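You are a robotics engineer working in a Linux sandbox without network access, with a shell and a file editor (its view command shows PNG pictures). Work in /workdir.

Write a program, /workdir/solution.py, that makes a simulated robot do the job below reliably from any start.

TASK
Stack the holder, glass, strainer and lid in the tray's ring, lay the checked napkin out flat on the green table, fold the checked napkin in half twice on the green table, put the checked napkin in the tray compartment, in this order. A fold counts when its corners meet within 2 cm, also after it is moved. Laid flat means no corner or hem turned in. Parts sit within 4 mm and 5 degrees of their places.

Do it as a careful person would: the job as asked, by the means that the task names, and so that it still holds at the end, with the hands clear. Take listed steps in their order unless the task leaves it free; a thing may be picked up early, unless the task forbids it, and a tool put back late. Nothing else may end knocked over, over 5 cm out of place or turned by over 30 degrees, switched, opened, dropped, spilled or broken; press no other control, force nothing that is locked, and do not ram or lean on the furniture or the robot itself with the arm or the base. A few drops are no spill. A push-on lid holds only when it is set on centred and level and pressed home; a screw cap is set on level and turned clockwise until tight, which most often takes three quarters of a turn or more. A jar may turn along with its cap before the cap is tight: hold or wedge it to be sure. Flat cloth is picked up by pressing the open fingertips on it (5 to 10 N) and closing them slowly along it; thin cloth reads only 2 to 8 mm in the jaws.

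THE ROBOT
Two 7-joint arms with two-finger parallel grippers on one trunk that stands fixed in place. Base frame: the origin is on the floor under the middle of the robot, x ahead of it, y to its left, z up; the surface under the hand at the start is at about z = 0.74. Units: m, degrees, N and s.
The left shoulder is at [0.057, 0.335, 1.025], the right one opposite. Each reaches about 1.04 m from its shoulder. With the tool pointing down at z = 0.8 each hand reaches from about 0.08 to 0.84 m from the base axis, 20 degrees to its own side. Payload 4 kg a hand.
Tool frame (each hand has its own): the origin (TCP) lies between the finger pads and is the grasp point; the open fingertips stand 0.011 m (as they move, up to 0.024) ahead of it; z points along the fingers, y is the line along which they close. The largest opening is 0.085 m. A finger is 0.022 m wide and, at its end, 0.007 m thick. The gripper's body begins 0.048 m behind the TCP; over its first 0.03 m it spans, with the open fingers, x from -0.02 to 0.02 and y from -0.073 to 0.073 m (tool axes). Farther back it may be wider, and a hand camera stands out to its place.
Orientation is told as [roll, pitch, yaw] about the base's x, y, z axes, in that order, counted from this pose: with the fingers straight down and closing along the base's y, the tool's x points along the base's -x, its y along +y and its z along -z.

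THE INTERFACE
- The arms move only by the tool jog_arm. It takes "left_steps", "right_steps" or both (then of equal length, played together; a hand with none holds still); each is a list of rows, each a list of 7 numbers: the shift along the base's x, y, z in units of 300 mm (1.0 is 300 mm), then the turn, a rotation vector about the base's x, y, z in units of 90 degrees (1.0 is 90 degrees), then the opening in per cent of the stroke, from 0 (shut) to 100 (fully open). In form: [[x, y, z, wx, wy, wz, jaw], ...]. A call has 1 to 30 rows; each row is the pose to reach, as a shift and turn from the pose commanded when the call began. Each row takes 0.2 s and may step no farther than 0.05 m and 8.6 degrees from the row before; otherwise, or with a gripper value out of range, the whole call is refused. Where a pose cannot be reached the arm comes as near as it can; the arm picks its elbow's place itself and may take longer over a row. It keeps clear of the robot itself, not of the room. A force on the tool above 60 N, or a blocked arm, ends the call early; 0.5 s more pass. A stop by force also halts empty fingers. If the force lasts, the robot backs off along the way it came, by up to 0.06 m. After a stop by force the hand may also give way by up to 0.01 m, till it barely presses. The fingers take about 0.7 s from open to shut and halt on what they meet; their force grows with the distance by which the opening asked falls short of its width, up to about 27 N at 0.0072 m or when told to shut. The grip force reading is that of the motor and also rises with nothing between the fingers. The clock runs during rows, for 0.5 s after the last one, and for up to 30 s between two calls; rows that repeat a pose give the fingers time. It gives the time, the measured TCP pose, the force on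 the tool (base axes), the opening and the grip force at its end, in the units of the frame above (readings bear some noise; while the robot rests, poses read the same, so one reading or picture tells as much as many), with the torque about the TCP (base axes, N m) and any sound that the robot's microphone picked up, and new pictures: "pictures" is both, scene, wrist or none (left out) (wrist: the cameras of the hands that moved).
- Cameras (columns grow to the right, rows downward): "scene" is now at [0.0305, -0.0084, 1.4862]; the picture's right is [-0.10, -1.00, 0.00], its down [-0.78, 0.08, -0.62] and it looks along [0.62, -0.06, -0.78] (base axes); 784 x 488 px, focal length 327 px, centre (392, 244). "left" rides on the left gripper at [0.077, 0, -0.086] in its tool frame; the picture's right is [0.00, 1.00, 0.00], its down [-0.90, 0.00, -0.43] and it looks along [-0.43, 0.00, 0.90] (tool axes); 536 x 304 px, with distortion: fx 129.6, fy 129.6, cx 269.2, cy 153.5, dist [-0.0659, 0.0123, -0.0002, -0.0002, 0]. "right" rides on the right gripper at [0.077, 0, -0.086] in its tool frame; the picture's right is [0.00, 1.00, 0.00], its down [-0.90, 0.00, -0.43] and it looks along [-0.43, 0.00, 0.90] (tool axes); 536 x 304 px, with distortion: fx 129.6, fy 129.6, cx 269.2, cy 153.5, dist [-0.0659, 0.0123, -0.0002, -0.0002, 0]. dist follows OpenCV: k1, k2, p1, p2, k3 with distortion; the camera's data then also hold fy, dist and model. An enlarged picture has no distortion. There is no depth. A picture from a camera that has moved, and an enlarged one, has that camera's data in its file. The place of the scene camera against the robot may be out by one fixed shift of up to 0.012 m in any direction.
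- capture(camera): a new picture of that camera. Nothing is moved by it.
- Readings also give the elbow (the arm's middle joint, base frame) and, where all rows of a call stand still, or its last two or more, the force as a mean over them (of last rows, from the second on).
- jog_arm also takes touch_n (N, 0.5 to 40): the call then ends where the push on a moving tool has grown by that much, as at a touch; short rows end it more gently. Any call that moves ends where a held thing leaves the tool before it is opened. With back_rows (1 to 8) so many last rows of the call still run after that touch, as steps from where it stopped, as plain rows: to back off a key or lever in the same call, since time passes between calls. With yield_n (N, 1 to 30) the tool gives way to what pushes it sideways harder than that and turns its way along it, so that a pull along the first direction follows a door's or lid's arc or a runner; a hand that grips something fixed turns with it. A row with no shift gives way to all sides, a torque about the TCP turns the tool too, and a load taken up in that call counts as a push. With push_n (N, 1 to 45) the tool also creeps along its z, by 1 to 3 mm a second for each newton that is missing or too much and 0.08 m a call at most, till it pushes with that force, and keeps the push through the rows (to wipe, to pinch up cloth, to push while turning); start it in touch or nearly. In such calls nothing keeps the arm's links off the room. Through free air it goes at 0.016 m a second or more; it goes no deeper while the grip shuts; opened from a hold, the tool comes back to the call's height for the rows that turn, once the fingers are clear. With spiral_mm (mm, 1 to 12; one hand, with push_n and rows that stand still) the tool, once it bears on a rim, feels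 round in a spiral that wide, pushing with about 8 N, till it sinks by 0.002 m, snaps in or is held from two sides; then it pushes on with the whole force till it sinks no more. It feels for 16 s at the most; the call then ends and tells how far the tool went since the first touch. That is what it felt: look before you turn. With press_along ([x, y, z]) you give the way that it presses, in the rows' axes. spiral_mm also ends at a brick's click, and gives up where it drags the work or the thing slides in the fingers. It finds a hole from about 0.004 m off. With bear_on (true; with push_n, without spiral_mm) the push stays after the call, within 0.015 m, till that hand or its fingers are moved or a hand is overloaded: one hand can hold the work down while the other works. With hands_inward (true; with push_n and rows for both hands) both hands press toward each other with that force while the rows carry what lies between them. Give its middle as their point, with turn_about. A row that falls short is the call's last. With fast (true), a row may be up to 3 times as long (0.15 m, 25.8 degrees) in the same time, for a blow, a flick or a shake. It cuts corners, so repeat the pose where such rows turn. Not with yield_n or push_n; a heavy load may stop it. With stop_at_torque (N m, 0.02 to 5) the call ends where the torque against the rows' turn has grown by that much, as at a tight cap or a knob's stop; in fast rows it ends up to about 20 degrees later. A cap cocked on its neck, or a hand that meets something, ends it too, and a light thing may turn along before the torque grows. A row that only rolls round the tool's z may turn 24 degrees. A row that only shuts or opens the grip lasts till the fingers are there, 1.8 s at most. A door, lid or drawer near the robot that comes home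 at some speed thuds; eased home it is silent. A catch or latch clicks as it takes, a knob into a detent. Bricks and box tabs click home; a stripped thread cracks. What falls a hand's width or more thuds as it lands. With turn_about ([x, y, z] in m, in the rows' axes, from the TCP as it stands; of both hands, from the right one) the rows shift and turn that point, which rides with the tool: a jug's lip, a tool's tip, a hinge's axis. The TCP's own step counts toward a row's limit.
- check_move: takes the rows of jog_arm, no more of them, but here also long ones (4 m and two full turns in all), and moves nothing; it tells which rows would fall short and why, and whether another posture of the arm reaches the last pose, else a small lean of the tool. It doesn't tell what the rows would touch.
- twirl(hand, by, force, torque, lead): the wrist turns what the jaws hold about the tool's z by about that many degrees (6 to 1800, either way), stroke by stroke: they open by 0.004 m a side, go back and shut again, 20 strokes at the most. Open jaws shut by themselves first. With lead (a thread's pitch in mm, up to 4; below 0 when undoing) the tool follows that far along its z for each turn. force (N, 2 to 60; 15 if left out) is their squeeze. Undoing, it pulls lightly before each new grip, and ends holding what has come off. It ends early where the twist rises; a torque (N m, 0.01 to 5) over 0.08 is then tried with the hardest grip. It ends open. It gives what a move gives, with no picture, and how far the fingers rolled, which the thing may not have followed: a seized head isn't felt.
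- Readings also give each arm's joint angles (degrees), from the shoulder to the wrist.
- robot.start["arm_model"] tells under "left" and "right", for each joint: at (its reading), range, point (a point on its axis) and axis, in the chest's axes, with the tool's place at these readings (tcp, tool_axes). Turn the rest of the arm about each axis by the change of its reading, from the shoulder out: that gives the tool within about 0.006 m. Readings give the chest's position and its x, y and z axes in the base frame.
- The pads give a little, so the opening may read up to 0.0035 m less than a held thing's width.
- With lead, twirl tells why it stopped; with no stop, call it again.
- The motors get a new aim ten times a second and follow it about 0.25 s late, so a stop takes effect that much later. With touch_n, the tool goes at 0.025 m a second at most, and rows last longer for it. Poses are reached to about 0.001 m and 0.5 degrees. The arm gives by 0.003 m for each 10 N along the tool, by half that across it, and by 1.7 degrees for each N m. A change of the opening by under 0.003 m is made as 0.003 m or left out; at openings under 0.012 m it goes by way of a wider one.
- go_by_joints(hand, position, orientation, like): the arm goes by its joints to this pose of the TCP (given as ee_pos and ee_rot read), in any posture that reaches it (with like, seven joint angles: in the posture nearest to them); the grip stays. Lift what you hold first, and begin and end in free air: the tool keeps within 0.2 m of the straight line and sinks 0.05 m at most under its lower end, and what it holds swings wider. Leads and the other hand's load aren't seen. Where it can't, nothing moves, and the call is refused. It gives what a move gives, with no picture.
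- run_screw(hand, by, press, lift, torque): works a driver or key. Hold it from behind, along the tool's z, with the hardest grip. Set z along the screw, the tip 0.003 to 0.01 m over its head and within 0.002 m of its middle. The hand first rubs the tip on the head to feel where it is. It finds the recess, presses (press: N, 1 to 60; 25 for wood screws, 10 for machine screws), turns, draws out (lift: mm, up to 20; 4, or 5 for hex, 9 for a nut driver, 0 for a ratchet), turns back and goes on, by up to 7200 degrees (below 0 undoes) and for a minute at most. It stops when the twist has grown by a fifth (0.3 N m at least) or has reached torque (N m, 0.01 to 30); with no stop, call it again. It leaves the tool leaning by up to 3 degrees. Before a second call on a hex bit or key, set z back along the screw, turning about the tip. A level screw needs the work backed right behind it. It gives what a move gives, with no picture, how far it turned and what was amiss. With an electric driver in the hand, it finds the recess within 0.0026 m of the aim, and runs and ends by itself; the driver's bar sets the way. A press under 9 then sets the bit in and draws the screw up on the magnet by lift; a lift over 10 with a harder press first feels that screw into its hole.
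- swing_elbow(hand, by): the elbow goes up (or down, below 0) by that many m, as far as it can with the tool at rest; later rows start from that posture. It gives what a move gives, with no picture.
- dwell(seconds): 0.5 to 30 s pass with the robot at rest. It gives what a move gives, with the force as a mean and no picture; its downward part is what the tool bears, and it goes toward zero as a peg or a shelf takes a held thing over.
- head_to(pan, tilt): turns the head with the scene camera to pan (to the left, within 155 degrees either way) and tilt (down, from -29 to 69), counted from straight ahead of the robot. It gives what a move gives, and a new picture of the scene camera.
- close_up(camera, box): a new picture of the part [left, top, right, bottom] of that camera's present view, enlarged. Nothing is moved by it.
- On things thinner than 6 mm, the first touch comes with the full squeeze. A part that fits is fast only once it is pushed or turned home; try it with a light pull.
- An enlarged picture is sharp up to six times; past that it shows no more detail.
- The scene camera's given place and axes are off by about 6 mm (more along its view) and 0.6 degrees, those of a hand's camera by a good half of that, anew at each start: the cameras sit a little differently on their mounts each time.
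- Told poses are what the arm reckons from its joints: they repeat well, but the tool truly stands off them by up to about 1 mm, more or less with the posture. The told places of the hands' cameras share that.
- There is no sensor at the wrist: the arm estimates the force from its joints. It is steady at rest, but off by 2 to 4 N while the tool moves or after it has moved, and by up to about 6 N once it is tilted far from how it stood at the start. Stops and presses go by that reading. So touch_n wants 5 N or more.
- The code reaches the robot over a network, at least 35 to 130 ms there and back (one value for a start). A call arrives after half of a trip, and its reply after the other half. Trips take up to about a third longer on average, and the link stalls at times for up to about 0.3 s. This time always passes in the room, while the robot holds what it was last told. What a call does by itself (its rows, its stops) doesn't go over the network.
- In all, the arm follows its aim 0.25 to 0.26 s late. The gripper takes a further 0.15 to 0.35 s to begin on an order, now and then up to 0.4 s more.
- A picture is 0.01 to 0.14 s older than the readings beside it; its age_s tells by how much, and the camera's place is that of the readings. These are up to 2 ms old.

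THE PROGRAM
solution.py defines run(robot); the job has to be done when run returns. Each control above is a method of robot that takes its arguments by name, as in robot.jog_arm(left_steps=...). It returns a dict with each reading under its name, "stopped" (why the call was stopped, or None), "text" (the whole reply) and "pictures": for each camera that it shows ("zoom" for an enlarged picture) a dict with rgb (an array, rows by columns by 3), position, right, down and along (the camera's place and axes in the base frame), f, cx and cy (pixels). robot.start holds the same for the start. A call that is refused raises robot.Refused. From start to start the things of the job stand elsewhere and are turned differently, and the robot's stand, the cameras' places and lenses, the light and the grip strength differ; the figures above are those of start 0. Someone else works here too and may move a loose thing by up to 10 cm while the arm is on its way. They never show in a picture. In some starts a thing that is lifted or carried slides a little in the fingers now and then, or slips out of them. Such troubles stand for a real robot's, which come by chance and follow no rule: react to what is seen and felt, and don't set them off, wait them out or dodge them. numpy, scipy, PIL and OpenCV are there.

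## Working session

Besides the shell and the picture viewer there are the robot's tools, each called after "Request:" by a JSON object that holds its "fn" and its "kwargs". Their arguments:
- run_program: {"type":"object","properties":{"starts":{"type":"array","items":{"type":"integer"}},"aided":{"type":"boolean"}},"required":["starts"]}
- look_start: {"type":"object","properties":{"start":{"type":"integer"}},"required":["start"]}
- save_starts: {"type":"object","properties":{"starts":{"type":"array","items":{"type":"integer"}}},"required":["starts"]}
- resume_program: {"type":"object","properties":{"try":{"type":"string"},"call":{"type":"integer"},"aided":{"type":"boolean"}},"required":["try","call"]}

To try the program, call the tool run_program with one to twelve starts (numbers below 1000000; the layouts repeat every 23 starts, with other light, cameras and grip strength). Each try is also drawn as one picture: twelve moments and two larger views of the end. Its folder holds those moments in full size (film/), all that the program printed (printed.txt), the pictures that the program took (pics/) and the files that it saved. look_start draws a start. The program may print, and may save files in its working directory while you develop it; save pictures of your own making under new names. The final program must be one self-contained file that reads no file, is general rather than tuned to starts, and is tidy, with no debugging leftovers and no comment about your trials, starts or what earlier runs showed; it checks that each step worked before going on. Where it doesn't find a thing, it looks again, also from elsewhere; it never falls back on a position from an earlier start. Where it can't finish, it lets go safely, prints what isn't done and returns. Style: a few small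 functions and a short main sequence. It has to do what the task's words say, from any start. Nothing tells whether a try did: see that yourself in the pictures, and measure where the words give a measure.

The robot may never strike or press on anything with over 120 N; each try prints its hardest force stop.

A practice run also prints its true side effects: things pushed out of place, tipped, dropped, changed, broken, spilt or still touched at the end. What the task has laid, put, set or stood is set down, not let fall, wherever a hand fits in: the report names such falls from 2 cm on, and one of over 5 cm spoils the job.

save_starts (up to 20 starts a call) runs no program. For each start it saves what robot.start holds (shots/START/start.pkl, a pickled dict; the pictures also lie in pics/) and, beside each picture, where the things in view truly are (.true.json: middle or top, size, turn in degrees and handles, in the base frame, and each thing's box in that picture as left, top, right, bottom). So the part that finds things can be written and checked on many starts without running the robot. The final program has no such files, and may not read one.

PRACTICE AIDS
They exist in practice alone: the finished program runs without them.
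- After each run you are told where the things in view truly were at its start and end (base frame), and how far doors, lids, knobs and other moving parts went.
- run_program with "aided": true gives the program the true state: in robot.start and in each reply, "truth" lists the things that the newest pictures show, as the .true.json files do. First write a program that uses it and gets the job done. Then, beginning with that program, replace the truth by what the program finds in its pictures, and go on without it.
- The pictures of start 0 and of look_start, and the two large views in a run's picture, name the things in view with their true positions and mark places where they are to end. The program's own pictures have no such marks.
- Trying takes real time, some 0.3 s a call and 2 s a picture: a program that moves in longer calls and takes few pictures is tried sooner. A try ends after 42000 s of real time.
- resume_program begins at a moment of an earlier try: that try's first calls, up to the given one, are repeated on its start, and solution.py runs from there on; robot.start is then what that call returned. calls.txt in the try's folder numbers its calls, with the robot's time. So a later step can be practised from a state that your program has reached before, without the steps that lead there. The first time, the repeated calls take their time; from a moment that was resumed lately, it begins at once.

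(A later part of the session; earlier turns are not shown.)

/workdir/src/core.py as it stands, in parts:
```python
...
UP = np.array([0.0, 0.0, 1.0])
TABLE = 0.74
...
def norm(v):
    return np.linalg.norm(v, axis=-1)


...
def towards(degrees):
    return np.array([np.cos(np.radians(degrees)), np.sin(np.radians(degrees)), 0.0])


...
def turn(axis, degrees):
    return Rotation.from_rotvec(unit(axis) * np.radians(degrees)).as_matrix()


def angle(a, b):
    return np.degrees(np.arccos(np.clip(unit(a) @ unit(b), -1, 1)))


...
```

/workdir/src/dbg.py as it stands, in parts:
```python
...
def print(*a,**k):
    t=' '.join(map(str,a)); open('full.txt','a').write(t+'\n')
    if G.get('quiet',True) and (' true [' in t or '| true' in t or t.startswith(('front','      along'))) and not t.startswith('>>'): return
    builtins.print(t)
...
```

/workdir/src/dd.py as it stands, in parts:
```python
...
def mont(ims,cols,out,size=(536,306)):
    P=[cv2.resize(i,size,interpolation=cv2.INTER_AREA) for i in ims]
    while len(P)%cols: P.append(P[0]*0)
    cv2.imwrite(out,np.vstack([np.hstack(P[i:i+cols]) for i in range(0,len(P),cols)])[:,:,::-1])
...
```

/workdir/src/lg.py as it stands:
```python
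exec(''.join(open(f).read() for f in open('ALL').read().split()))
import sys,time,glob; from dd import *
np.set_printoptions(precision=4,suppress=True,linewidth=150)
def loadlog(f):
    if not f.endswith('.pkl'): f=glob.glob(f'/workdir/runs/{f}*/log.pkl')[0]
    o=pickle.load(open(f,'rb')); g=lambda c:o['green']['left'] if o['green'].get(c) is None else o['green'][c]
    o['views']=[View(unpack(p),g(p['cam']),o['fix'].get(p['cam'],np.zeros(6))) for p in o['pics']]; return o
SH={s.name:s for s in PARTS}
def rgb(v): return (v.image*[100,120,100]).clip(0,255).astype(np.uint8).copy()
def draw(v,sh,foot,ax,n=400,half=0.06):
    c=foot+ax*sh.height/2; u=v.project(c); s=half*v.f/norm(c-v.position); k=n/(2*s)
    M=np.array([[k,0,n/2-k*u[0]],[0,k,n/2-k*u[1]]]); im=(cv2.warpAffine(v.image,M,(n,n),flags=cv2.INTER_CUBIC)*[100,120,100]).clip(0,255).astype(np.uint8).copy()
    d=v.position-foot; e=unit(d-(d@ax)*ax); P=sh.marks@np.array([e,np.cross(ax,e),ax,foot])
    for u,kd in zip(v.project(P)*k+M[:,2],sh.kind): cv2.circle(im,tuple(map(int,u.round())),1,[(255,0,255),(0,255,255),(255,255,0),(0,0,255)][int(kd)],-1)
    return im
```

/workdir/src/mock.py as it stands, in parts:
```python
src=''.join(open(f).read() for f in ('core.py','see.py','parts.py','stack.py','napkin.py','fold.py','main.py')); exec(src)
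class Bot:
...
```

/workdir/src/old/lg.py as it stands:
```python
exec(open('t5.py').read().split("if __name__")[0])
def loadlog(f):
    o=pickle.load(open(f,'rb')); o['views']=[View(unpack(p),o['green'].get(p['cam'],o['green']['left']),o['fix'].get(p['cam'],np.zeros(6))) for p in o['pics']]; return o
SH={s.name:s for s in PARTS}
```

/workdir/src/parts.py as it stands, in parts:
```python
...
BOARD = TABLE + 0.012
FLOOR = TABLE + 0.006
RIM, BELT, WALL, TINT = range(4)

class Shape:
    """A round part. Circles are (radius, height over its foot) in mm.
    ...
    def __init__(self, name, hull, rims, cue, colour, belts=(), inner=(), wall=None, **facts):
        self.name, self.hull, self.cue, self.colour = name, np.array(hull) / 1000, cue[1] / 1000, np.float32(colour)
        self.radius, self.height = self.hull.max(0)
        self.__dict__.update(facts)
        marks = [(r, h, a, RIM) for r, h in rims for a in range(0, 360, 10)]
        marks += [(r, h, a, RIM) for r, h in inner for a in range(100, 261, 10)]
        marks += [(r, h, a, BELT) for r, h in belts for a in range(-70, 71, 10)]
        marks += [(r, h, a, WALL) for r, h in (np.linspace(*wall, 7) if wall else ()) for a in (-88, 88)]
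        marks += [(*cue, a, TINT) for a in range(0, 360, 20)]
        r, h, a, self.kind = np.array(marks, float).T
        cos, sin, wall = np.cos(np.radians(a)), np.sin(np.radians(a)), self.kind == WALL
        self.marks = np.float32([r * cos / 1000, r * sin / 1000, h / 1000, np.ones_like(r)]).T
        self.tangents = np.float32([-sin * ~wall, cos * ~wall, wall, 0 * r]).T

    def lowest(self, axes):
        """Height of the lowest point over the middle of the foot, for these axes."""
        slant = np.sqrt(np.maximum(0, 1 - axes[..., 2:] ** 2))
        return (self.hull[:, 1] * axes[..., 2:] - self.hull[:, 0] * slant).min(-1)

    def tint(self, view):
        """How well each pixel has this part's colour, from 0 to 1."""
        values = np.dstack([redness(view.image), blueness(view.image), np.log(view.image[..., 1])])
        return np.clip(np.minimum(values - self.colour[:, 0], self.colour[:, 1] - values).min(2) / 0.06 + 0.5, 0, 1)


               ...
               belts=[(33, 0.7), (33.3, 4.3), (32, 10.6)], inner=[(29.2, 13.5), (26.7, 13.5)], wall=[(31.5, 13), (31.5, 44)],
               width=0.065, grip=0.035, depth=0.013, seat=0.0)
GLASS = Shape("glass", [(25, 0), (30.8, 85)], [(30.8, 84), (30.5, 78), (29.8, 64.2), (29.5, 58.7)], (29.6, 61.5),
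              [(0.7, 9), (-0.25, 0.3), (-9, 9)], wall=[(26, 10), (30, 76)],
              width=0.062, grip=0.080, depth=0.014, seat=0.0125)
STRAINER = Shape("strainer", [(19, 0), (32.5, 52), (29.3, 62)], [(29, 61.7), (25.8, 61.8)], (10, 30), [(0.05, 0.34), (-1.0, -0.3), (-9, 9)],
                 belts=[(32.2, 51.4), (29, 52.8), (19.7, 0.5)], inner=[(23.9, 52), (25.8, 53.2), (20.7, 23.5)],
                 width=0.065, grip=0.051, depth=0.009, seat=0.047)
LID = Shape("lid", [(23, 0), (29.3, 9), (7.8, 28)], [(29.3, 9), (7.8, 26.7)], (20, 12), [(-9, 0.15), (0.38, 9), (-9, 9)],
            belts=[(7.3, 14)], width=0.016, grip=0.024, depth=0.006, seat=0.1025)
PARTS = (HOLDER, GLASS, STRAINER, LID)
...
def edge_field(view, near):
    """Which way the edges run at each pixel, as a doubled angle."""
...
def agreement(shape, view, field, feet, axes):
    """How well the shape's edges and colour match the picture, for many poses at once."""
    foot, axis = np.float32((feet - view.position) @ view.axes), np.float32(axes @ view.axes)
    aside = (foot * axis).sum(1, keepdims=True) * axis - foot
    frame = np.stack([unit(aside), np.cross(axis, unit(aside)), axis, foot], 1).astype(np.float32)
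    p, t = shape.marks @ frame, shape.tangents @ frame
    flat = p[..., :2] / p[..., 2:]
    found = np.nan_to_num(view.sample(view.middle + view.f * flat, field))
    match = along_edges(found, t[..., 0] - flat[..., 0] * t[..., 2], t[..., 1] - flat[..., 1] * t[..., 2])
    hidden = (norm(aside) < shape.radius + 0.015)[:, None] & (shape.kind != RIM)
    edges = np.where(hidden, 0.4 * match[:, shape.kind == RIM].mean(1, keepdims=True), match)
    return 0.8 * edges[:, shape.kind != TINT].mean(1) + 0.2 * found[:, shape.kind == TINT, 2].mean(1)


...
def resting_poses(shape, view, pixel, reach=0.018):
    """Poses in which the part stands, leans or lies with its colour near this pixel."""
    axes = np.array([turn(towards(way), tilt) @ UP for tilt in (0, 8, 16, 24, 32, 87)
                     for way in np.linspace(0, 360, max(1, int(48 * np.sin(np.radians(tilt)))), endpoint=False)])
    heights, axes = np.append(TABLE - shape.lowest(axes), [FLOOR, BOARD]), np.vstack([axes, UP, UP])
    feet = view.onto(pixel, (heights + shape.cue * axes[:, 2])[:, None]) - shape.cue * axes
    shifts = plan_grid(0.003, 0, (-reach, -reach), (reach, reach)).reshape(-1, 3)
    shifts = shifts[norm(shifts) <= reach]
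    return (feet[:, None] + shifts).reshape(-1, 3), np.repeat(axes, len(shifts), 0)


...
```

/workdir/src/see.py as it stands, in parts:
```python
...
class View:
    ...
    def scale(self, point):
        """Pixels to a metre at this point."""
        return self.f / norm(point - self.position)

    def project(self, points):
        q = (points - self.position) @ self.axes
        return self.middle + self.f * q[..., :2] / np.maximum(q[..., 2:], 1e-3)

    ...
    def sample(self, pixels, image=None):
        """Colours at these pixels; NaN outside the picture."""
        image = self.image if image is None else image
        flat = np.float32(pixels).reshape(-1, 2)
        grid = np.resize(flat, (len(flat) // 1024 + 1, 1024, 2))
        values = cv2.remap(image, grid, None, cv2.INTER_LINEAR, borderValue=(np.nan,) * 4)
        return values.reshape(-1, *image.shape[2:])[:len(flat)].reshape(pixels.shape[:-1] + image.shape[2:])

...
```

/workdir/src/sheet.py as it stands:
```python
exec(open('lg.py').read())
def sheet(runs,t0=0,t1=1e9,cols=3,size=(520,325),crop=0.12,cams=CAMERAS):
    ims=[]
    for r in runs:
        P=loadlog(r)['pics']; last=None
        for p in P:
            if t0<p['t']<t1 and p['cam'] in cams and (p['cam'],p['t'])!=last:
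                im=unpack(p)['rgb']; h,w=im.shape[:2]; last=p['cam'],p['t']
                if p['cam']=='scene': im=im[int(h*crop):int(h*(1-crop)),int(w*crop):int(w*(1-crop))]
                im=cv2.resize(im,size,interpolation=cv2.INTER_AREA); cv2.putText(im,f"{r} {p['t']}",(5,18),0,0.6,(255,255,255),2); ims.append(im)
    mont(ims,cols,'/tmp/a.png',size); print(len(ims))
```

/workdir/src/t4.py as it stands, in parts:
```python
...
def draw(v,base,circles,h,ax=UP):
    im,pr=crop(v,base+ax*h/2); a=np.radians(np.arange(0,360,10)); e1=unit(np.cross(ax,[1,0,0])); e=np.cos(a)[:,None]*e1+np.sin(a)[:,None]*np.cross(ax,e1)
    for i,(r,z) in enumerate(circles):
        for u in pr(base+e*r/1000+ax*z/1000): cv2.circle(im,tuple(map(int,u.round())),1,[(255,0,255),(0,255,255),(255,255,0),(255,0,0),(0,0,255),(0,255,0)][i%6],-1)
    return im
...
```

```bash
cd /workdir/runs; cat 062_start48/full.txt | cut -c1-230 | head -70; echo; cat 062_start108/full.txt | cut -c1-230 | head -70
```

```text
8.6 tray [0.631  0.0454 0.0492] {'scene': [-3.2, 1.2, -15.5, 5.1, 1.1, 1.3], 'left': [-6.6, -0.7, 3.0, 4.2, -0.4, -0.4], 'right': [3.0, -3.8, -1.9, 0.9, 2.6, 0.7]} [0.63, 0.045, 0.75]
12.8 measure ring mid [0.7403 0.0457 0.749 ] tilt 0.0 sc 0.70  off [-0.8  0.2 -0. ] | true ([0.63, 0.045, 0.75], 0, -90.0)
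16.7 spot lid mid [0.4963 0.3104 0.7622] tilt 28.3 sc 0.39   | true ([0.496, 0.31, 0.763], 29, -103.0)
16.7 spot strainer mid [0.5753 0.2508 0.782 ] tilt 0.0 sc 0.42   | true ([0.575, 0.25, 0.783], 0, -90.0)
16.7 spot glass mid [0.6578 0.2506 0.7954] tilt 0.2 sc 0.44   | true ([0.658, 0.25, 0.795], 0, -90.0)
16.7 spot holder mid [0.7451 0.2949 0.775 ] tilt 0.4 sc 0.39 h 69  | true ([0.749, 0.306, 0.781], 0, 66.0)
22.6 spot holder mid [0.744  0.2951 0.7759] tilt 1.2 sc 0.44 h 66  | true ([0.749, 0.306, 0.781], 0, 66.0)
25.5 spot holder mid [0.7444 0.2946 0.776 ] tilt 1.2 sc 0.44 h -180  | true ([0.749, 0.306, 0.781], 0, 66.0)
27.9 spot holder mid [0.744  0.2943 0.7762] tilt 0.1 sc 0.47 h -180  | true ([0.749, 0.306, 0.781], 0, 66.0)
34.5 picked left p=[0.7443, 0.2953, 0.7909] r=[-0.4, 15.3, 90.1] F=[0.2, 0.3, 2.2] w=0.0649 g=37.9
40.1 measure holder mid [0.7417 0.0465 0.796 ] tilt 1.5 sc 0.44 h 132 off [1.9 0.4 1.8] | true ([0.731, 0.056, 0.799], 0, 132.0)
44.4 lowered left p=[0.7385, 0.0455, 0.7854] r=[-0.2, 15.2, 157.1] F=[1.1, 1.4, 1.7] w=0.0649 g=37.7
46.6 measure holder mid [0.739  0.0456 0.7705] tilt 1.4 sc 0.53 h 135 off [-1.6 -0.6  0.3] | true ([0.73, 0.055, 0.775], 0, 132.0)
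46.6 seated holder True real 159
51.1 spot glass mid [0.6586 0.2509 0.7942] tilt 0.5 sc 0.61   | true ([0.658, 0.25, 0.795], 0, -90.0)
53.7 spot glass mid [0.6584 0.2507 0.7944] tilt 0.4 sc 0.58   | true ([0.658, 0.25, 0.795], 0, -90.0)
59.6 picked left p=[0.6575, 0.2505, 0.8352] r=[0.1, 15.5, 157.0] F=[1.4, 2.4, -0.1] w=0.0616 g=38.5
63.7 measure glass mid [0.7397 0.0449 0.8555] tilt 0.6 sc 0.43  off [ 0.5 -1.   0.3] | true ([0.738, 0.045, 0.854], 0, -92.0)
70.5 lowered left p=[0.7397, 0.0461, 0.8415] r=[0.3, 15.1, 157.1] F=[1.2, 1.4, 0.9] w=0.0612 g=38.3
72.8 measure glass mid [0.7401 0.0457 0.8004] tilt 0.9 sc 0.55  off [ 1.1 -0.2 -0.6] | true ([0.739, 0.046, 0.801], 0, -92.0)
72.8 seated glass True real 246
76.3 spot strainer mid [0.5749 0.2507 0.7823] tilt 0.1 sc 0.45   | true ([0.575, 0.25, 0.783], 0, -90.0)
78.5 spot strainer mid [0.5746 0.2507 0.7824] tilt 0.1 sc 0.42   | true ([0.575, 0.25, 0.783], 0, -90.0)
84.4 picked left p=[0.5724, 0.2516, 0.8105] r=[-0.3, 15.2, 157.0] F=[2.0, 1.2, 0.4] w=0.0644 g=39.0
86.2   STOP stopped in row 3 (left hand): the held thing left the tool; the commanded pose is now the measured one
86.2   ! stopped in row 3 (left hand): the held thing left the tool; the commanded pose is now the measured one
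89.0 spot strainer mid [0.5322 0.2348 0.7736] tilt 82.7 sc 0.23   | true ([0.546, 0.247, 0.779], 76, -85.0)
89.0 seated strainer False real 300
93.0 spot strainer mid [0.542  0.2331 0.7709] tilt 84.6 sc 0.20   | true ([0.546, 0.247, 0.779], 76, -85.0)
95.1 spot strainer mid [0.5275 0.2483 0.7794] tilt 47.1 sc 0.16   | true ([0.546, 0.247, 0.779], 76, -85.0)
98.4 spot strainer mid [0.8103 0.2756 0.811 ] tilt 0.0 sc 0.00   | true ([0.546, 0.247, 0.779], 76, -85.0)
101.3 spot strainer mid [0.5456 0.2479 0.7781] tilt 76.9 sc 0.27   | true ([0.546, 0.247, 0.779], 76, -85.0)
106.0 spot strainer mid [0.5455 0.2479 0.7779] tilt 76.6 sc 0.22   | true ([0.546, 0.247, 0.779], 76, -85.0)
111.1 spot lid mid [0.4964 0.3107 0.7618] tilt 27.9 sc 0.40   | true ([0.496, 0.31, 0.763], 28, -103.0)
111.1 spot strainer mid [0.5427 0.2331 0.7705] tilt 84.6 sc 0.20   | true ([0.546, 0.247, 0.779], 76, -85.0)
114.5 spot strainer mid [0.5289 0.241  0.7806] tilt 46.9 sc 0.16   | true ([0.546, 0.247, 0.779], 76, -85.0)
117.8 spot strainer mid [0.8103 0.2756 0.811 ] tilt 0.0 sc 0.00   | true ([0.546, 0.247, 0.779], 76, -85.0)
120.7 spot strainer mid [0.5459 0.2481 0.7777] tilt 77.1 sc 0.27   | true ([0.546, 0.247, 0.779], 76, -85.0)
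126.2 spot strainer mid [0.5452 0.2477 0.7784] tilt 76.6 sc 0.24   | true ([0.546, 0.247, 0.779], 76, -85.0)
131.2 spot lid mid [0.4965 0.3107 0.7619] tilt 27.7 sc 0.39   | true ([0.496, 0.31, 0.763], 28, -103.0)
131.2 spot strainer mid [0.5418 0.2329 0.7714] tilt 84.4 sc 0.21   | true ([0.546, 0.247, 0.779], 76, -85.0)
133.8 spot strainer mid [0.5261 0.24   0.7845] tilt 46.9 sc 0.16   | true ([0.546, 0.247, 0.779], 76, -85.0)
137.1 spot strainer mid [0.5994 0.2628 0.7756] tilt 77.9 sc 0.17   | true ([0.546, 0.247, 0.779], 76, -85.0)
140.7 spot strainer mid [0.5461 0.248  0.7775] tilt 76.8 sc 0.27   | true ([0.546, 0.247, 0.779], 76, -85.0)
145.3 spot strainer mid [0.5455 0.2477 0.7777] tilt 76.4 sc 0.26   | true ([0.546, 0.247, 0.779], 76, -85.0)
150.3 spot lid mid [0.4964 0.3106 0.7619] tilt 27.9 sc 0.40   | true ([0.496, 0.31, 0.763], 28, -103.0)
150.3 spot strainer mid [0.5427 0.233  0.7701] tilt 84.7 sc 0.21   | true ([0.546, 0.247, 0.779], 76, -85.0)
152.9 spot strainer mid [0.53   0.2495 0.7764] tilt 46.8 sc 0.16   | true ([0.546, 0.247, 0.779], 76, -85.0)
156.2 spot strainer mid [0.8103 0.2756 0.811 ] tilt 0.0 sc 0.00   | true ([0.546, 0.247, 0.779], 76, -85.0)
159.2 spot strainer mid [0.5463 0.2481 0.7772] tilt 76.9 sc 0.27   | true ([0.546, 0.247, 0.779], 76, -85.0)
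164.5 spot strainer mid [0.5452 0.248  0.7779] tilt 76.7 sc 0.26   | true ([0.546, 0.247, 0.779], 76, -85.0)
166.8 spot strainer mid [0.5453 0.2476 0.7784] tilt 76.7 sc 0.18   | true ([0.546, 0.247, 0.779], 76, -85.0)
172.6 spot lid mid [0.4963 0.3105 0.7621] tilt 28.0 sc 0.39   | true ([0.496, 0.31, 0.763], 28, -103.0)
172.6 spot strainer mid [0.5418 0.233  0.7711] tilt 84.2 sc 0.21   | true ([0.546, 0.247, 0.779], 76, -85.0)
175.8 spot strainer mid [0.5287 0.241  0.7808] tilt 47.0 sc 0.16   | true ([0.546, 0.247, 0.779], 76, -85.0)
178.5 spot strainer mid [0.8103 0.2756 0.811 ] tilt 0.0 sc 0.00   | true ([0.546, 0.247, 0.779], 76, -85.0)
181.4 spot strainer mid [0.5463 0.2482 0.7772] tilt 77.0 sc 0.27   | true ([0.546, 0.247, 0.779], 76, -85.0)
186.1 spot strainer mid [0.5451 0.2476 0.7785] tilt 76.7 sc 0.25   | true ([0.546, 0.247, 0.779], 76, -85.0)
191.1 spot lid mid [0.4963 0.3107 0.7619] tilt 27.8 sc 0.39   | true ([0.496, 0.31, 0.763], 28, -103.0)
191.1 spot strainer mid [0.5423 0.2331 0.7704] tilt 84.8 sc 0.20   | true ([0.546, 0.247, 0.779], 76, -85.0)
193.7 spot strainer mid [0.5278 0.2406 0.7822] tilt 47.0 sc 0.16   | true ([0.546, 0.247, 0.779], 76, -85.0)
197.2 spot strainer mid [0.8103 0.2756 0.811 ] tilt 0.0 sc 0.00   | true ([0.546, 0.247, 0.779], 76, -85.0)
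200.1 spot strainer mid [0.546  0.2481 0.7776] tilt 76.9 sc 0.27   | true ([0.546, 0.247, 0.779], 76, -85.0)
204.8 spot strainer mid [0.5454 0.2481 0.7775] tilt 76.6 sc 0.26   | true ([0.546, 0.247, 0.779], 76, -85.0)
210.4 spot lid mid [0.4965 0.3106 0.7618] tilt 27.7 sc 0.40   | true ([0.496, 0.31, 0.763], 28, -103.0)
210.4 spot strainer mid [0.5434 0.2328 0.7694] tilt 84.7 sc 0.21   | true ([0.546, 0.247, 0.779], 76, -85.0)
213.1 spot strainer mid [0.5273 0.2503 0.7798] tilt 52.3 sc 0.16   | true ([0.546, 0.247, 0.779], 76, -85.0)
215.6 spot strainer mid [0.8103 0.2756 0.811 ] tilt 0.0 sc 0.00   | true ([0.546, 0.247, 0.779], 76, -85.0)
218.5 spot strainer mid [0.5464 0.2482 0.7771] tilt 77.0 sc 0.27   | true ([0.546, 0.247, 0.779], 76, -85.0)
223.2 spot strainer mid [0.5452 0.2478 0.778 ] tilt 76.7 sc 0.25   | true ([0.546, 0.247, 0.779], 76, -85.0)

8.8 tray [0.5791 0.1948 0.0286] {'scene': [0.6, -3.8, -9.5, 11.6, 10.9, 5.7], 'left': [-2.0, 2.0, -3.1, 1.3, 2.6, 2.3], 'right': [-0.1, -3.3, -7.2, 1.0, 2.2, 6.2]} [0.58, 0.195, 0.75]
14.2 measure ring mid [0.6898 0.1954 0.749 ] tilt 0.0 sc 0.68  off [ 0.7  0.6 -0. ] | true ([0.58, 0.195, 0.75], 0, -90.0)
18.4 spot lid mid [0.4604 0.3747 0.7655] tilt 0.1 sc 0.53   | true ([0.461, 0.374, 0.766], 0, 121.0)
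18.4 spot strainer mid [0.5449 0.3988 0.7829] tilt 0.1 sc 0.42   | true ([0.545, 0.398, 0.783], 0, -89.0)
18.4 spot glass mid [0.6318 0.5319 0.7685] tilt 88.1 sc 0.28   | true ([0.633, 0.53, 0.769], 87, -175.0)
18.4 spot holder mid [0.7815 0.4121 0.7726] tilt 18.4 sc 0.41 h 173  | true ([0.771, 0.412, 0.78], 16, 177.0)
26.0 spot holder mid [0.7822 0.4118 0.7728] tilt 16.5 sc 0.50 h 180  | true ([0.771, 0.412, 0.78], 16, 177.0)
28.8 spot holder mid [0.7826 0.4116 0.7725] tilt 16.6 sc 0.52 h 174  | true ([0.771, 0.412, 0.78], 16, 177.0)
35.3 picked left p=[0.7857, 0.4115, 0.7859] r=[-8.0, 10.0, -152.5] F=[-2.0, 0.3, 2.5] w=0.0636 g=28.3
40.4 measure holder mid [0.6901 0.1934 0.7929] tilt 0.9 sc 0.37 h 114 off [ 0.6 -2.2 -1.3] | true ([0.684, 0.206, 0.797], 1, 115.0)
45.2 lowered left p=[0.6883, 0.1972, 0.7845] r=[-0.4, 25.1, 147.3] F=[-1.8, 2.7, 1.7] w=0.0636 g=29.5
47.5 measure holder mid [0.6896 0.1968 0.7706] tilt 1.1 sc 0.45 h 117 off [0.2 1.6 0.4] | true ([0.684, 0.208, 0.775], 0, 115.0)
47.5 seated holder True real 160
54.6 spot glass mid [0.6312 0.5316 0.7691] tilt 88.5 sc 0.44   | true ([0.633, 0.53, 0.769], 87, -175.0)
57.1 spot glass mid [0.6315 0.5317 0.7692] tilt 89.0 sc 0.40   | true ([0.633, 0.53, 0.769], 87, -175.0)
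63.2 picked left p=[0.6276, 0.571, 0.7723] r=[17.2, -33.0, -95.7] F=[-0.8, 1.8, 1.3] w=0.0612 g=28.6
70.1 measure glass mid [0.6897 0.1964 0.8533] tilt 2.2 sc 0.30  off [-0.9  1.7 -2.1] | true ([0.69, 0.195, 0.853], 2, 97.0)
75.8 NOT HOME left p=[0.6846, 0.1967, 0.8958] r=[2.9, 56.3, 169.7] F=[-3.7, 0.2, 1.2] w=0.0612 g=28.6
75.8 measure glass mid [0.6886 0.1953 0.8562] tilt 3.3 sc 0.31  off [ 1.2 -1.5  0.9] | true ([0.689, 0.194, 0.855], 4, 97.0)
77.4 measure glass mid [0.69   0.196  0.8552] tilt 0.6 sc 0.31  off [-0.2  0.  -0.1] | true ([0.69, 0.194, 0.855], 2, 97.0)
84.3 lowered left p=[0.6883, 0.1972, 0.8423] r=[2.1, 53.1, 169.1] F=[-2.1, -1.4, 0.5] w=0.0612 g=28.5
86.5 measure glass mid [0.6883 0.1962 0.8017] tilt 0.8 sc 0.37  off [-1.7  0.6  0.7] | true ([0.689, 0.196, 0.801], 0, 98.0)
86.5 seated glass True real 304
91.6 spot strainer mid [0.5448 0.3985 0.7829] tilt 0.1 sc 0.46   | true ([0.545, 0.398, 0.783], 0, -89.0)
94.6 spot strainer mid [0.5451 0.3985 0.7827] tilt 0.1 sc 0.44   | true ([0.545, 0.398, 0.783], 0, -89.0)
100.8 picked left p=[0.5432, 0.3987, 0.8109] r=[-0.1, 15.3, 178.0] F=[-1.2, -0.5, 0.8] w=0.0648 g=28.9
105.8 measure strainer mid [0.6911 0.1966 0.8973] tilt 0.7 sc 0.39  off [2.3 0.4 4.1] | true ([0.691, 0.196, 0.897], 0, -99.0)
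114.3 lowered left p=[0.6861, 0.1956, 0.8519] r=[-0.1, 15.3, 167.7] F=[-1.7, 1.6, 2.6] w=0.0648 g=28.7
116.5 measure strainer mid [0.6882 0.195  0.8242] tilt 0.5 sc 0.42  off [-0.6 -0.9  0.2] | true ([0.688, 0.195, 0.824], 0, -99.0)
116.5 seated strainer True real 409
119.9 spot lid mid [0.46   0.3744 0.7656] tilt 0.1 sc 0.63   | true ([0.461, 0.374, 0.766], 0, 121.0)
121.8 spot lid mid [0.4603 0.3744 0.7641] tilt 0.4 sc 0.46   | true ([0.461, 0.374, 0.766], 0, 121.0)
126.9 picked left p=[0.456, 0.3755, 0.7918] r=[-0.3, 14.7, 167.7] F=[-2.4, 0.8, 1.2] w=0.0152 g=29.0
129.8   STOP stopped in row 4 (left hand): the held thing left the tool; the commanded pose is now the measured one
129.8   ! stopped in row 4 (left hand): the held thing left the tool; the commanded pose is now the measured one
132.2 spot lid mid [0.5041 0.2938 0.7684] tilt 27.2 sc 0.56   | true ([0.504, 0.293, 0.769], 29, 99.0)
132.2 seated lid False real 463
135.3 spot lid mid [0.5044 0.2941 0.7673] tilt 28.8 sc 0.69   | true ([0.504, 0.293, 0.769], 29, 99.0)
137.4 spot lid mid [0.5041 0.2938 0.7676] tilt 28.2 sc 0.56   | true ([0.504, 0.293, 0.769], 29, 99.0)
142.4 picked left p=[0.4994, 0.283, 0.7923] r=[-25.9, 2.4, 146.8] F=[-0.7, 2.2, 2.1] w=0.0156 g=28.9
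147.8   ! left hand out of reach, approached as far as the arm can: row 9 (row 9: joint 4 at its end (1 is at the shoulder); short by 0.027 m and 6.0 degrees)
148.9   ! left hand out of reach, approached as far as the arm can: row 1 (row 1: joint 4 at its end (1 is at the shoulder); short by 0.026 m and 5.0 degrees)
148.9   BY JOINTS left
Stopped: the left hand cannot get where it is needed. Not done: the stack, laying the napkin flat, the first fold, the second fold, putting the napkin away, the last check of the stack.
149.8   ! left hand out of reach, approached as far as the arm can: row 1 (row 1: joint 4 at its end (1 is at the shoulder); short by 0.003 m and 0.0 degrees)
real 528.3885798454285
```

```bash
cd /workdir/runs; ls 062_start48; cat 062_start48/calls.txt | cut -c1-200 | sed -n 25,75p
```

```text
calls.txt
film
film.png
full.txt
log.pkl
pics
printed.txt
solution.py
25 32.7 s jog_arm
26 34.5 s jog_arm
27 34.6 s close_up
28 36.2 s jog_arm
29 39.1 s jog_arm
30 40.1 s jog_arm
31 40.1 s close_up
32 40.2 s close_up
33 41.5 s jog_arm
34 42.3 s jog_arm
35 44.4 s jog_arm
36 45.5 s jog_arm
37 46.6 s jog_arm
38 46.6 s close_up
39 47.0 s close_up
40 47.1 s close_up
41 48.8 s jog_arm
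42 51.1 s jog_arm
43 51.2 s close_up
44 51.3 s close_up
45 53.7 s jog_arm
46 53.7 s close_up
47 53.8 s close_up
48 55.5 s jog_arm
49 57.7 s jog_arm
50 59.6 s jog_arm
51 59.6 s close_up
52 61.0 s jog_arm
53 62.8 s jog_arm
54 63.7 s jog_arm
55 63.7 s close_up
56 63.8 s close_up
57 65.2 s jog_arm
58 65.9 s jog_arm
59 70.5 s jog_arm
60 71.9 s jog_arm
61 72.8 s jog_arm
62 72.9 s close_up
63 73.4 s close_up
64 73.7 s close_up
65 76.3 s jog_arm
66 76.3 s close_up
67 76.4 s close_up
68 78.5 s jog_arm
69 78.6 s close_up
70 78.7 s close_up
71 80.5 s jog_arm
72 82.8 s jog_arm
73 84.4 s jog_arm
74 84.5 s close_up
75 86.2 s jog_arm
```

```bash
cd /workdir/src; cat dd.py; python3 - <<'EOF'
exec(open('sheet.py').read())
o=loadlog('062_start48')
ims=[]
N=[n for n in o['notes'] if n['name']=='strainer' and n['tag']=='spot']
good=N[7]
print(good['foot'],good['axis'])
for n in N[3:9]:
    for v in o['views'][n['n']-2:n['n']]:
        ims.append(draw(v,STRAINER,good['foot'],good['axis'],n=330))
mont(ims,4,'/tmp/a.png',(330,330))
EOF
```

```text
import pickle,cv2,numpy as np,glob
def unpack(d):
    d=dict(d); d['rgb']=cv2.imdecode(d.pop('png'),cv2.IMREAD_UNCHANGED); return d
def load(path):
    o=pickle.load(open(path,'rb')); o['views']={k:unpack(v) for k,v in o['views'].items()}; o['start']={k:unpack(v) for k,v in o['start'].items()}
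    return o
def mont(ims,cols,out,size=(536,306)):
    P=[cv2.resize(i,size,interpolation=cv2.INTER_AREA) for i in ims]
    while len(P)%cols: P.append(P[0]*0)
    cv2.imwrite(out,np.vstack([np.hstack(P[i:i+cols]) for i in range(0,len(P),cols)])[:,:,::-1])
def calibrated(f,ns):
    o=load(f); V=o['views']; g={'scene':ns['table_green'](o['start']['scene']),'left':ns['table_green'](V['full'])}
    vs={'scene':[ns['View'](V['tray'],g['scene'])],'left':[ns['View'](V[k],g['left']) for k in V if k.startswith('cal')]}
    tray,fix=ns['fit_tray'](vs,True)
    W={k:ns['View'](v,g[v['cam']],fix[v['cam']]) for k,v in V.items()}
    return o,tray,W
[0.5753 0.2534 0.7711] [-0.9577 -0.1782  0.2258]
```

View /tmp/a.png

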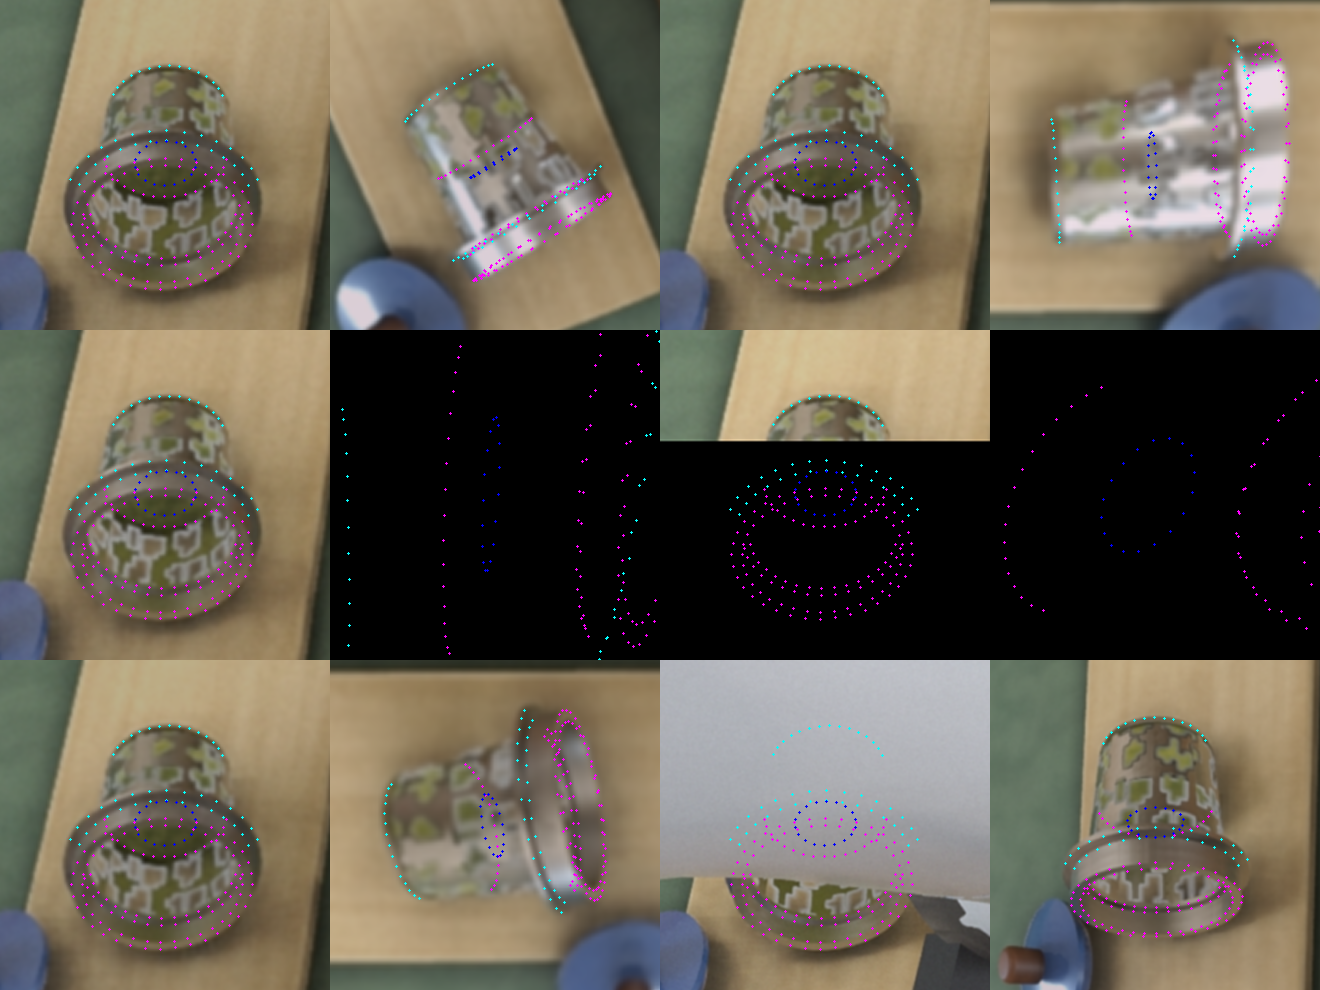

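```bash
cd /workdir/src; python3 - <<'EOF'
exec(open('sheet.py').read())
o=loadlog('062_start48')
t=o['pics'][-1]['truth']
for k,v in t.items(): print(k,{a:b for a,b in v.items() if a not in('box','name')})
print(o['truth0'].keys())
EOF
ls /workdir/runs/*/log.pkl | xargs ls -la | awk '{print $5,$9}' | head -50
```

```text
glass holder {'centre': [0.73, 0.055, 0.775], 'size': [0.091, 0.065, 0.057], 'yaw': 132.0, 'tilt': 0, 'foot_top_z': [0.746, 0.803]}
tea glass {'centre': [0.739, 0.046, 0.801], 'size': [0.062, 0.06, 0.085], 'yaw': -92.0, 'tilt': 0, 'foot_top_z': [0.758, 0.843]}
tea strainer {'centre': [0.546, 0.247, 0.779], 'size': [0.065, 0.065, 0.062], 'yaw': -85.0, 'tilt': 76, 'foot_top_z': [0.732, 0.827]}
strainer lid {'centre': [0.496, 0.31, 0.763], 'size': [0.058, 0.058, 0.029], 'yaw': -103.0, 'tilt': 28, 'foot_top_z': [0.734, 0.792]}
checked napkin {'centre': [0.634, -0.294, 0.752], 'corners': [[0.566, -0.164, 0.748], [0.437, -0.3, 0.741], [0.705, -0.424, 0.743], [0.832, -0.28, 0.741]], 'top_z': 0.779, 'own_corners': [[0.567, -0.177, 0.741], [0.437, -0.3, 0.741], [0.71, -0.409, 0.741], [0.832, -0.28, 0.741]], 'lies_open': 0.56}
green table {'top': [0.765, -0.04, 0.74], 'size': [1.14, 0.68], 'yaw': -90.0}
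tray compartment {'top': [0.578, 0.045, 0.746], 'size': [0.22, 0.216], 'yaw': -90.0}
narrow board {'centre': [0.63, 0.25, 0.746], 'size': [0.1, 0.33, 0.012], 'yaw': -90.0, 'tilt': 0, 'foot_top_z': [0.74, 0.752]}
tea tray {'centre': [0.63, 0.045, 0.75], 'size': [0.236, 0.336, 0.02], 'yaw': -90.0, 'tilt': 0, 'foot_top_z': [0.74, 0.76]}
dict_keys(['glass holder', 'tea glass', 'tea strainer', 'strainer lid', 'checked napkin', 'green table', 'tray compartment', 'narrow board', 'tea tray'])
19718201 /workdir/runs/025_start26/log.pkl
6370168 /workdir/runs/026_start25/log.pkl
5314136 /workdir/runs/027_start25/log.pkl
3645731 /workdir/runs/028_start25/log.pkl
4151560 /workdir/runs/029_start25/log.pkl
12430215 /workdir/runs/030_start46/log.pkl
12963034 /workdir/runs/030_start47/log.pkl
32463805 /workdir/runs/031_start48/log.pkl
39566214 /workdir/runs/031_start62/log.pkl
18997447 /workdir/runs/031_start69/log.pkl
1537898 /workdir/runs/032_start0/log.pkl
1554670 /workdir/runs/032_start1/log.pkl
1578678 /workdir/runs/032_start10/log.pkl
1590631 /workdir/runs/032_start11/log.pkl
1599150 /workdir/runs/032_start2/log.pkl
1550580 /workdir/runs/032_start3/log.pkl
1552589 /workdir/runs/032_start4/log.pkl
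1465642 /workdir/runs/032_start5/log.pkl
1550400 /workdir/runs/032_start6/log.pkl
1654365 /workdir/runs/032_start7/log.pkl
1456050 /workdir/runs/032_start8/log.pkl
1568730 /workdir/runs/032_start9/log.pkl
23519552 /workdir/runs/033_start71/log.pkl
1074775 /workdir/runs/034_start71/log.pkl
20509131 /workdir/runs/035_start70/log.pkl
5063009 /workdir/runs/036_start70/log.pkl
5908524 /workdir/runs/037_start70/log.pkl
6782562 /workdir/runs/038_start70/log.pkl
6678577 /workdir/runs/039_start70/log.pkl
7002101 /workdir/runs/040_start70/log.pkl
6990631 /workdir/runs/041_start70/log.pkl
4463452 /workdir/runs/042_start70/log.pkl
4424912 /workdir/runs/043_start70/log.pkl
8458974 /workdir/runs/044_start70/log.pkl
5597900 /workdir/runs/045_start70/log.pkl
5601175 /workdir/runs/046_start70/log.pkl
4080737 /workdir/runs/047_start70/log.pkl
6040797 /workdir/runs/048_start70/log.pkl
6037023 /workdir/runs/049_start70/log.pkl
6073951 /workdir/runs/050_start70/log.pkl
6052135 /workdir/runs/051_start70/log.pkl
6079340 /workdir/runs/052_start70/log.pkl
4158831 /workdir/runs/053_start70/log.pkl
4192400 /workdir/runs/054_start70/log.pkl
3638064 /workdir/runs/055_start70/log.pkl
3620335 /workdir/runs/056_start70/log.pkl
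3636607 /workdir/runs/057_start70/log.pkl
3629514 /workdir/runs/058_start70/log.pkl
6396083 /workdir/runs/059_start70/log.pkl
23050109 /workdir/runs/060_start92/log.pkl
```

```bash
cd /workdir/src; cp -r /workdir/src /workdir/dev/src_0429; python3 - <<'EOF'
s=open('parts.py').read()
s=s.replace("RIM, BELT, WALL, TINT = range(4)","RIM, INNER, BELT, WALL, TINT = range(5)")
s=s.replace("marks += [(r, h, a, RIM) for r, h in inner for a in range(100, 261, 10)]","marks += [(r, h, a, INNER) for r, h in inner for a in range(100, 261, 10)]")
s=s.replace("""        self.tangents = np.float32([-sin * ~wall, cos * ~wall, wall, 0 * r]).T
""","""        self.tangents = np.float32([-sin * ~wall, cos * ~wall, wall, 0 * r]).T
        self.shows_from = np.where(self.kind == INNER, (1000 * self.height - h) / (2 * r), -np.inf)
""")
s=s.replace("""    hidden = (norm(aside) < shape.radius + 0.015)[:, None] & (shape.kind != RIM)
    edges = np.where(hidden, 0.4 * match[:, shape.kind == RIM].mean(1, keepdims=True), match)
    return 0.8 * edges[:, shape.kind != TINT].mean(1) + 0.2 * found[:, shape.kind == TINT, 2].mean(1)
""","""    apart, over = norm(aside)[:, None], -(foot * axis).sum(1, keepdims=True) - shape.height
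    shown = (over > apart * shape.shows_from) & (shape.kind < np.where(apart < shape.radius + 0.015, BELT, TINT))
    edges = (match * shown).sum(1) / (0.6 * (shape.kind != TINT).sum() + 0.4 * shown.sum(1))
    return 0.8 * edges + 0.2 * found[:, shape.kind == TINT, 2].mean(1)
""")
s=s.replace("""inner=[(23.9, 52), (25.8, 53.2), (20.7, 23.5)],
""","""inner=[(23.9, 52), (25.8, 53.2), (20.7, 23.5)], wall=[(20, 3), (23, 33)],
""")
s=s.replace("width=0.065, grip=0.035, depth=0.013, seat=0.0)","width=0.065, grip=0.035, depth=0.013, seat=0.0, lying=90)")
s=s.replace("seat=0.0125)","seat=0.0125, lying=87)").replace("seat=0.047)","seat=0.047, lying=76)").replace("seat=0.1025)","seat=0.1025, lying=140)")
s=s.replace("""    axes = np.array([turn(towards(way), tilt) @ UP for tilt in (0, 8, 16, 24, 32, 87)
                     for way in np.linspace(0, 360, max(1, int(48 * np.sin(np.radians(tilt)))), endpoint=False)])
    heights, axes = np.append(TABLE - shape.lowest(axes), [FLOOR, BOARD]), np.vstack([axes, UP, UP])
""","""    rests = [(TABLE, tilt) for tilt in (8, 16, 24, 32)] + [(z, tilt) for z in (TABLE, FLOOR, BOARD) for tilt in (0, shape.lying)]
    poses = [(z, turn(towards(way), tilt) @ UP) for z, tilt in rests
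             for way in np.linspace(0, 360, max(1, int(48 * np.sin(np.radians(tilt)))), endpoint=False)]
    heights, axes = map(np.array, zip(*poses))
    heights = heights - shape.lowest(axes)
""")
open('parts.py','w').write(s)
EOF
cat > ev.py <<'EOF'
exec(open('sheet.py').read())
def old_ns():
    ns={}; exec(''.join(open('/workdir/dev/src_0429/'+f).read() for f in ('core.py','see.py','parts.py')),ns); return ns
def viewscores(ns,name,views,foot,axis):
    sh={s.name:s for s in ns['PARTS']}[name]; out=[]
    for v in views:
        f=cv2.GaussianBlur(np.dstack([ns['edge_field'](v,foot),sh.tint(v)]),(0,0),0.0005*v.scale(foot))
        out.append(round(float(ns['agreement'](sh,v,f,foot[None],axis[None])[0]),2))
    return out
EOF
python3 - <<'EOF'
exec(open('ev.py').read())
old=old_ns()
for run in ('062_start48','062_start108'):
    o=loadlog(run)
    for n in [n for n in o['notes'] if n['name'] in SH][:26]:
        vs=o['views'][n['n']-2:n['n']]
        print(n['tag'],n['name'],round(angle(n['axis'],UP)),viewscores(old,n['name'],vs,n['foot'],n['axis']),viewscores(globals(),n['name'],vs,n['foot'],n['axis']))
EOF
```

```text
spot lid 28 [0.45, 0.32] [0.45, 0.32]
spot strainer 0 [0.41, 0.42] [0.39, 0.41]
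spot glass 0 [0.53, 0.35] [0.53, 0.35]
spot holder 0 [0.42, 0.34] [0.42, 0.34]
spot holder 1 [0.47, 0.41] [0.47, 0.41]
spot holder 1 [0.47, 0.4] [0.47, 0.38]
spot holder 0 [0.42, 0.51] [0.42, 0.5]
measure holder 1 [0.36, 0.52] [0.36, 0.52]
measure holder 1 [0.46, 0.6] [0.46, 0.58]
spot glass 1 [0.64, 0.58] [0.64, 0.58]
spot glass 0 [0.58, 0.58] [0.58, 0.58]
measure glass 1 [0.46, 0.4] [0.46, 0.4]
measure glass 1 [0.64, 0.46] [0.64, 0.46]
spot strainer 0 [0.43, 0.47] [0.4, 0.45]
spot strainer 0 [0.32, 0.51] [0.3, 0.49]
spot strainer 83 [0.17, 0.29] [0.16, 0.29]
spot strainer 85 [0.13, 0.28] [0.12, 0.27]
spot strainer 47 [0.32, 0.0] [0.31, 0.0]
spot strainer 0 [0.0, -0.01] [0.0, -0.01]
spot strainer 77 [0.35, 0.2] [0.34, 0.2]
spot strainer 77 [0.1, 0.34] [0.09, 0.34]
spot lid 28 [0.45, 0.34] [0.45, 0.34]
spot strainer 85 [0.13, 0.28] [0.11, 0.28]
spot strainer 47 [0.32, 0.0] [0.32, 0.0]
spot strainer 0 [0.0, -0.01] [0.0, -0.0]
spot strainer 77 [0.36, 0.19] [0.34, 0.19]
spot lid 0 [0.6, 0.47] [0.6, 0.47]
spot strainer 0 [0.42, 0.43] [0.39, 0.42]
spot glass 88 [0.34, 0.22] [0.34, 0.22]
spot holder 18 [0.44, 0.35] [0.46, 0.35]
spot holder 17 [0.49, 0.52] [0.51, 0.51]
spot holder 17 [0.49, 0.55] [0.51, 0.53]
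measure holder 1 [0.22, 0.52] [0.22, 0.5]
measure holder 1 [0.34, 0.55] [0.34, 0.53]
spot glass 89 [0.43, 0.44] [0.43, 0.44]
spot glass 89 [0.41, 0.4] [0.41, 0.4]
measure glass 2 [0.2, 0.41] [0.2, 0.4]
measure glass 3 [0.23, 0.39] [0.23, 0.38]
measure glass 1 [0.22, 0.4] [0.22, 0.39]
measure glass 1 [0.26, 0.47] [0.26, 0.47]
spot strainer 0 [0.45, 0.47] [0.42, 0.45]
spot strainer 0 [0.4, 0.47] [0.37, 0.45]
measure strainer 1 [0.19, 0.59] [0.19, 0.57]
measure strainer 1 [0.34, 0.49] [0.31, 0.47]
spot lid 0 [0.67, 0.59] [0.67, 0.59]
spot lid 0 [0.35, 0.56] [0.35, 0.56]
spot lid 27 [0.64, 0.49] [0.64, 0.49]
spot lid 29 [0.69, 0.69] [0.69, 0.69]
spot lid 28 [0.44, 0.67] [0.44, 0.67]
```

```bash
cd /workdir/src; python3 - <<'EOF'
exec(open('ev.py').read())
o=loadlog('062_start48')
N=[n for n in o['notes'] if n['name']=='strainer' and n['tag']=='spot']
g=N[7]
def sc(sh,v,foot,axis):
    f=cv2.GaussianBlur(np.dstack([edge_field(v,foot),0*sh.tint(v)]),(0,0),0.0005*v.scale(foot)); return agreement(sh,v,f,foot[None],axis[None])[0]/0.8
V=[o['views'][N[k]['n']-1] for k in (3,4,7,8)]+[o['views'][N[3]['n']-2]]
for h in (4,12,20,28,36,44):
    row=[]
    for r in np.arange(17,27,1.0):
        sh=Shape('s',[(19,0),(32.5,52),(29.3,62)],[],(10,30),[(0,1)]*3,wall=[(r-0.2,h-3),(r+0.2,h+3)])
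        row.append(np.mean([sc(sh,v,g['foot'],g['axis']) for v in V[:3]]))
    print(h,np.round(row,2))
for name,kw in dict(rim1=dict(rims=[(29,61.7)]),rim2=dict(rims=[(25.8,61.8)]),b1=dict(belts=[(32.2,51.4)]),b2=dict(belts=[(29,52.8)]),b3=dict(belts=[(19.7,0.5)]),b4=dict(belts=[(32.2,50)]),b5=dict(belts=[(24,49)])).items():
    kw={'rims':[],**kw}
    sh=Shape('s',[(19,0),(32.5,52),(29.3,62)],cue=(10,30),colour=[(0,1)]*3,**kw)
    print(name,np.round([sc(sh,v,g['foot'],g['axis']) for v in V],2))
print([float(np.nanmean(v.sample(v.project(g['foot']+g['axis']*0.03+np.random.normal(size=(50,3))*0.007),STRAINER.tint(v)))) for v in V])
EOF
```

```text
4 [0.07 0.11 0.17 0.12 0.12 0.13 0.08 0.04 0.07 0.1 ]
12 [0.25 0.24 0.28 0.21 0.2  0.24 0.16 0.07 0.09 0.11]
20 [0.12 0.13 0.12 0.11 0.07 0.12 0.12 0.05 0.02 0.03]
28 [0.11 0.19 0.26 0.17 0.11 0.15 0.12 0.11 0.06 0.01]
36 [ 0.03  0.15  0.24  0.19  0.12  0.1   0.11  0.14  0.06 -0.01]
44 [-0.04 -0.    0.05  0.07  0.1   0.06  0.02  0.05  0.08 -0.  ]
rim1 [0.01 0.16 0.22 0.44 0.42]
rim2 [0.02 0.13 0.3  0.26 0.25]
b1 [0.11 0.04 0.41 0.4  0.52]
b2 [0.11 0.04 0.31 0.45 0.43]
b3 [0.18 0.06 0.4  0.6  0.64]
b4 [0.04 0.15 0.3  0.31 0.42]
b5 [0.22 0.09 0.31 0.36 0.06]
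[0.0, 0.0, 0.02437499910593033, 0.10967125743627548, 0.32400932908058167]
```

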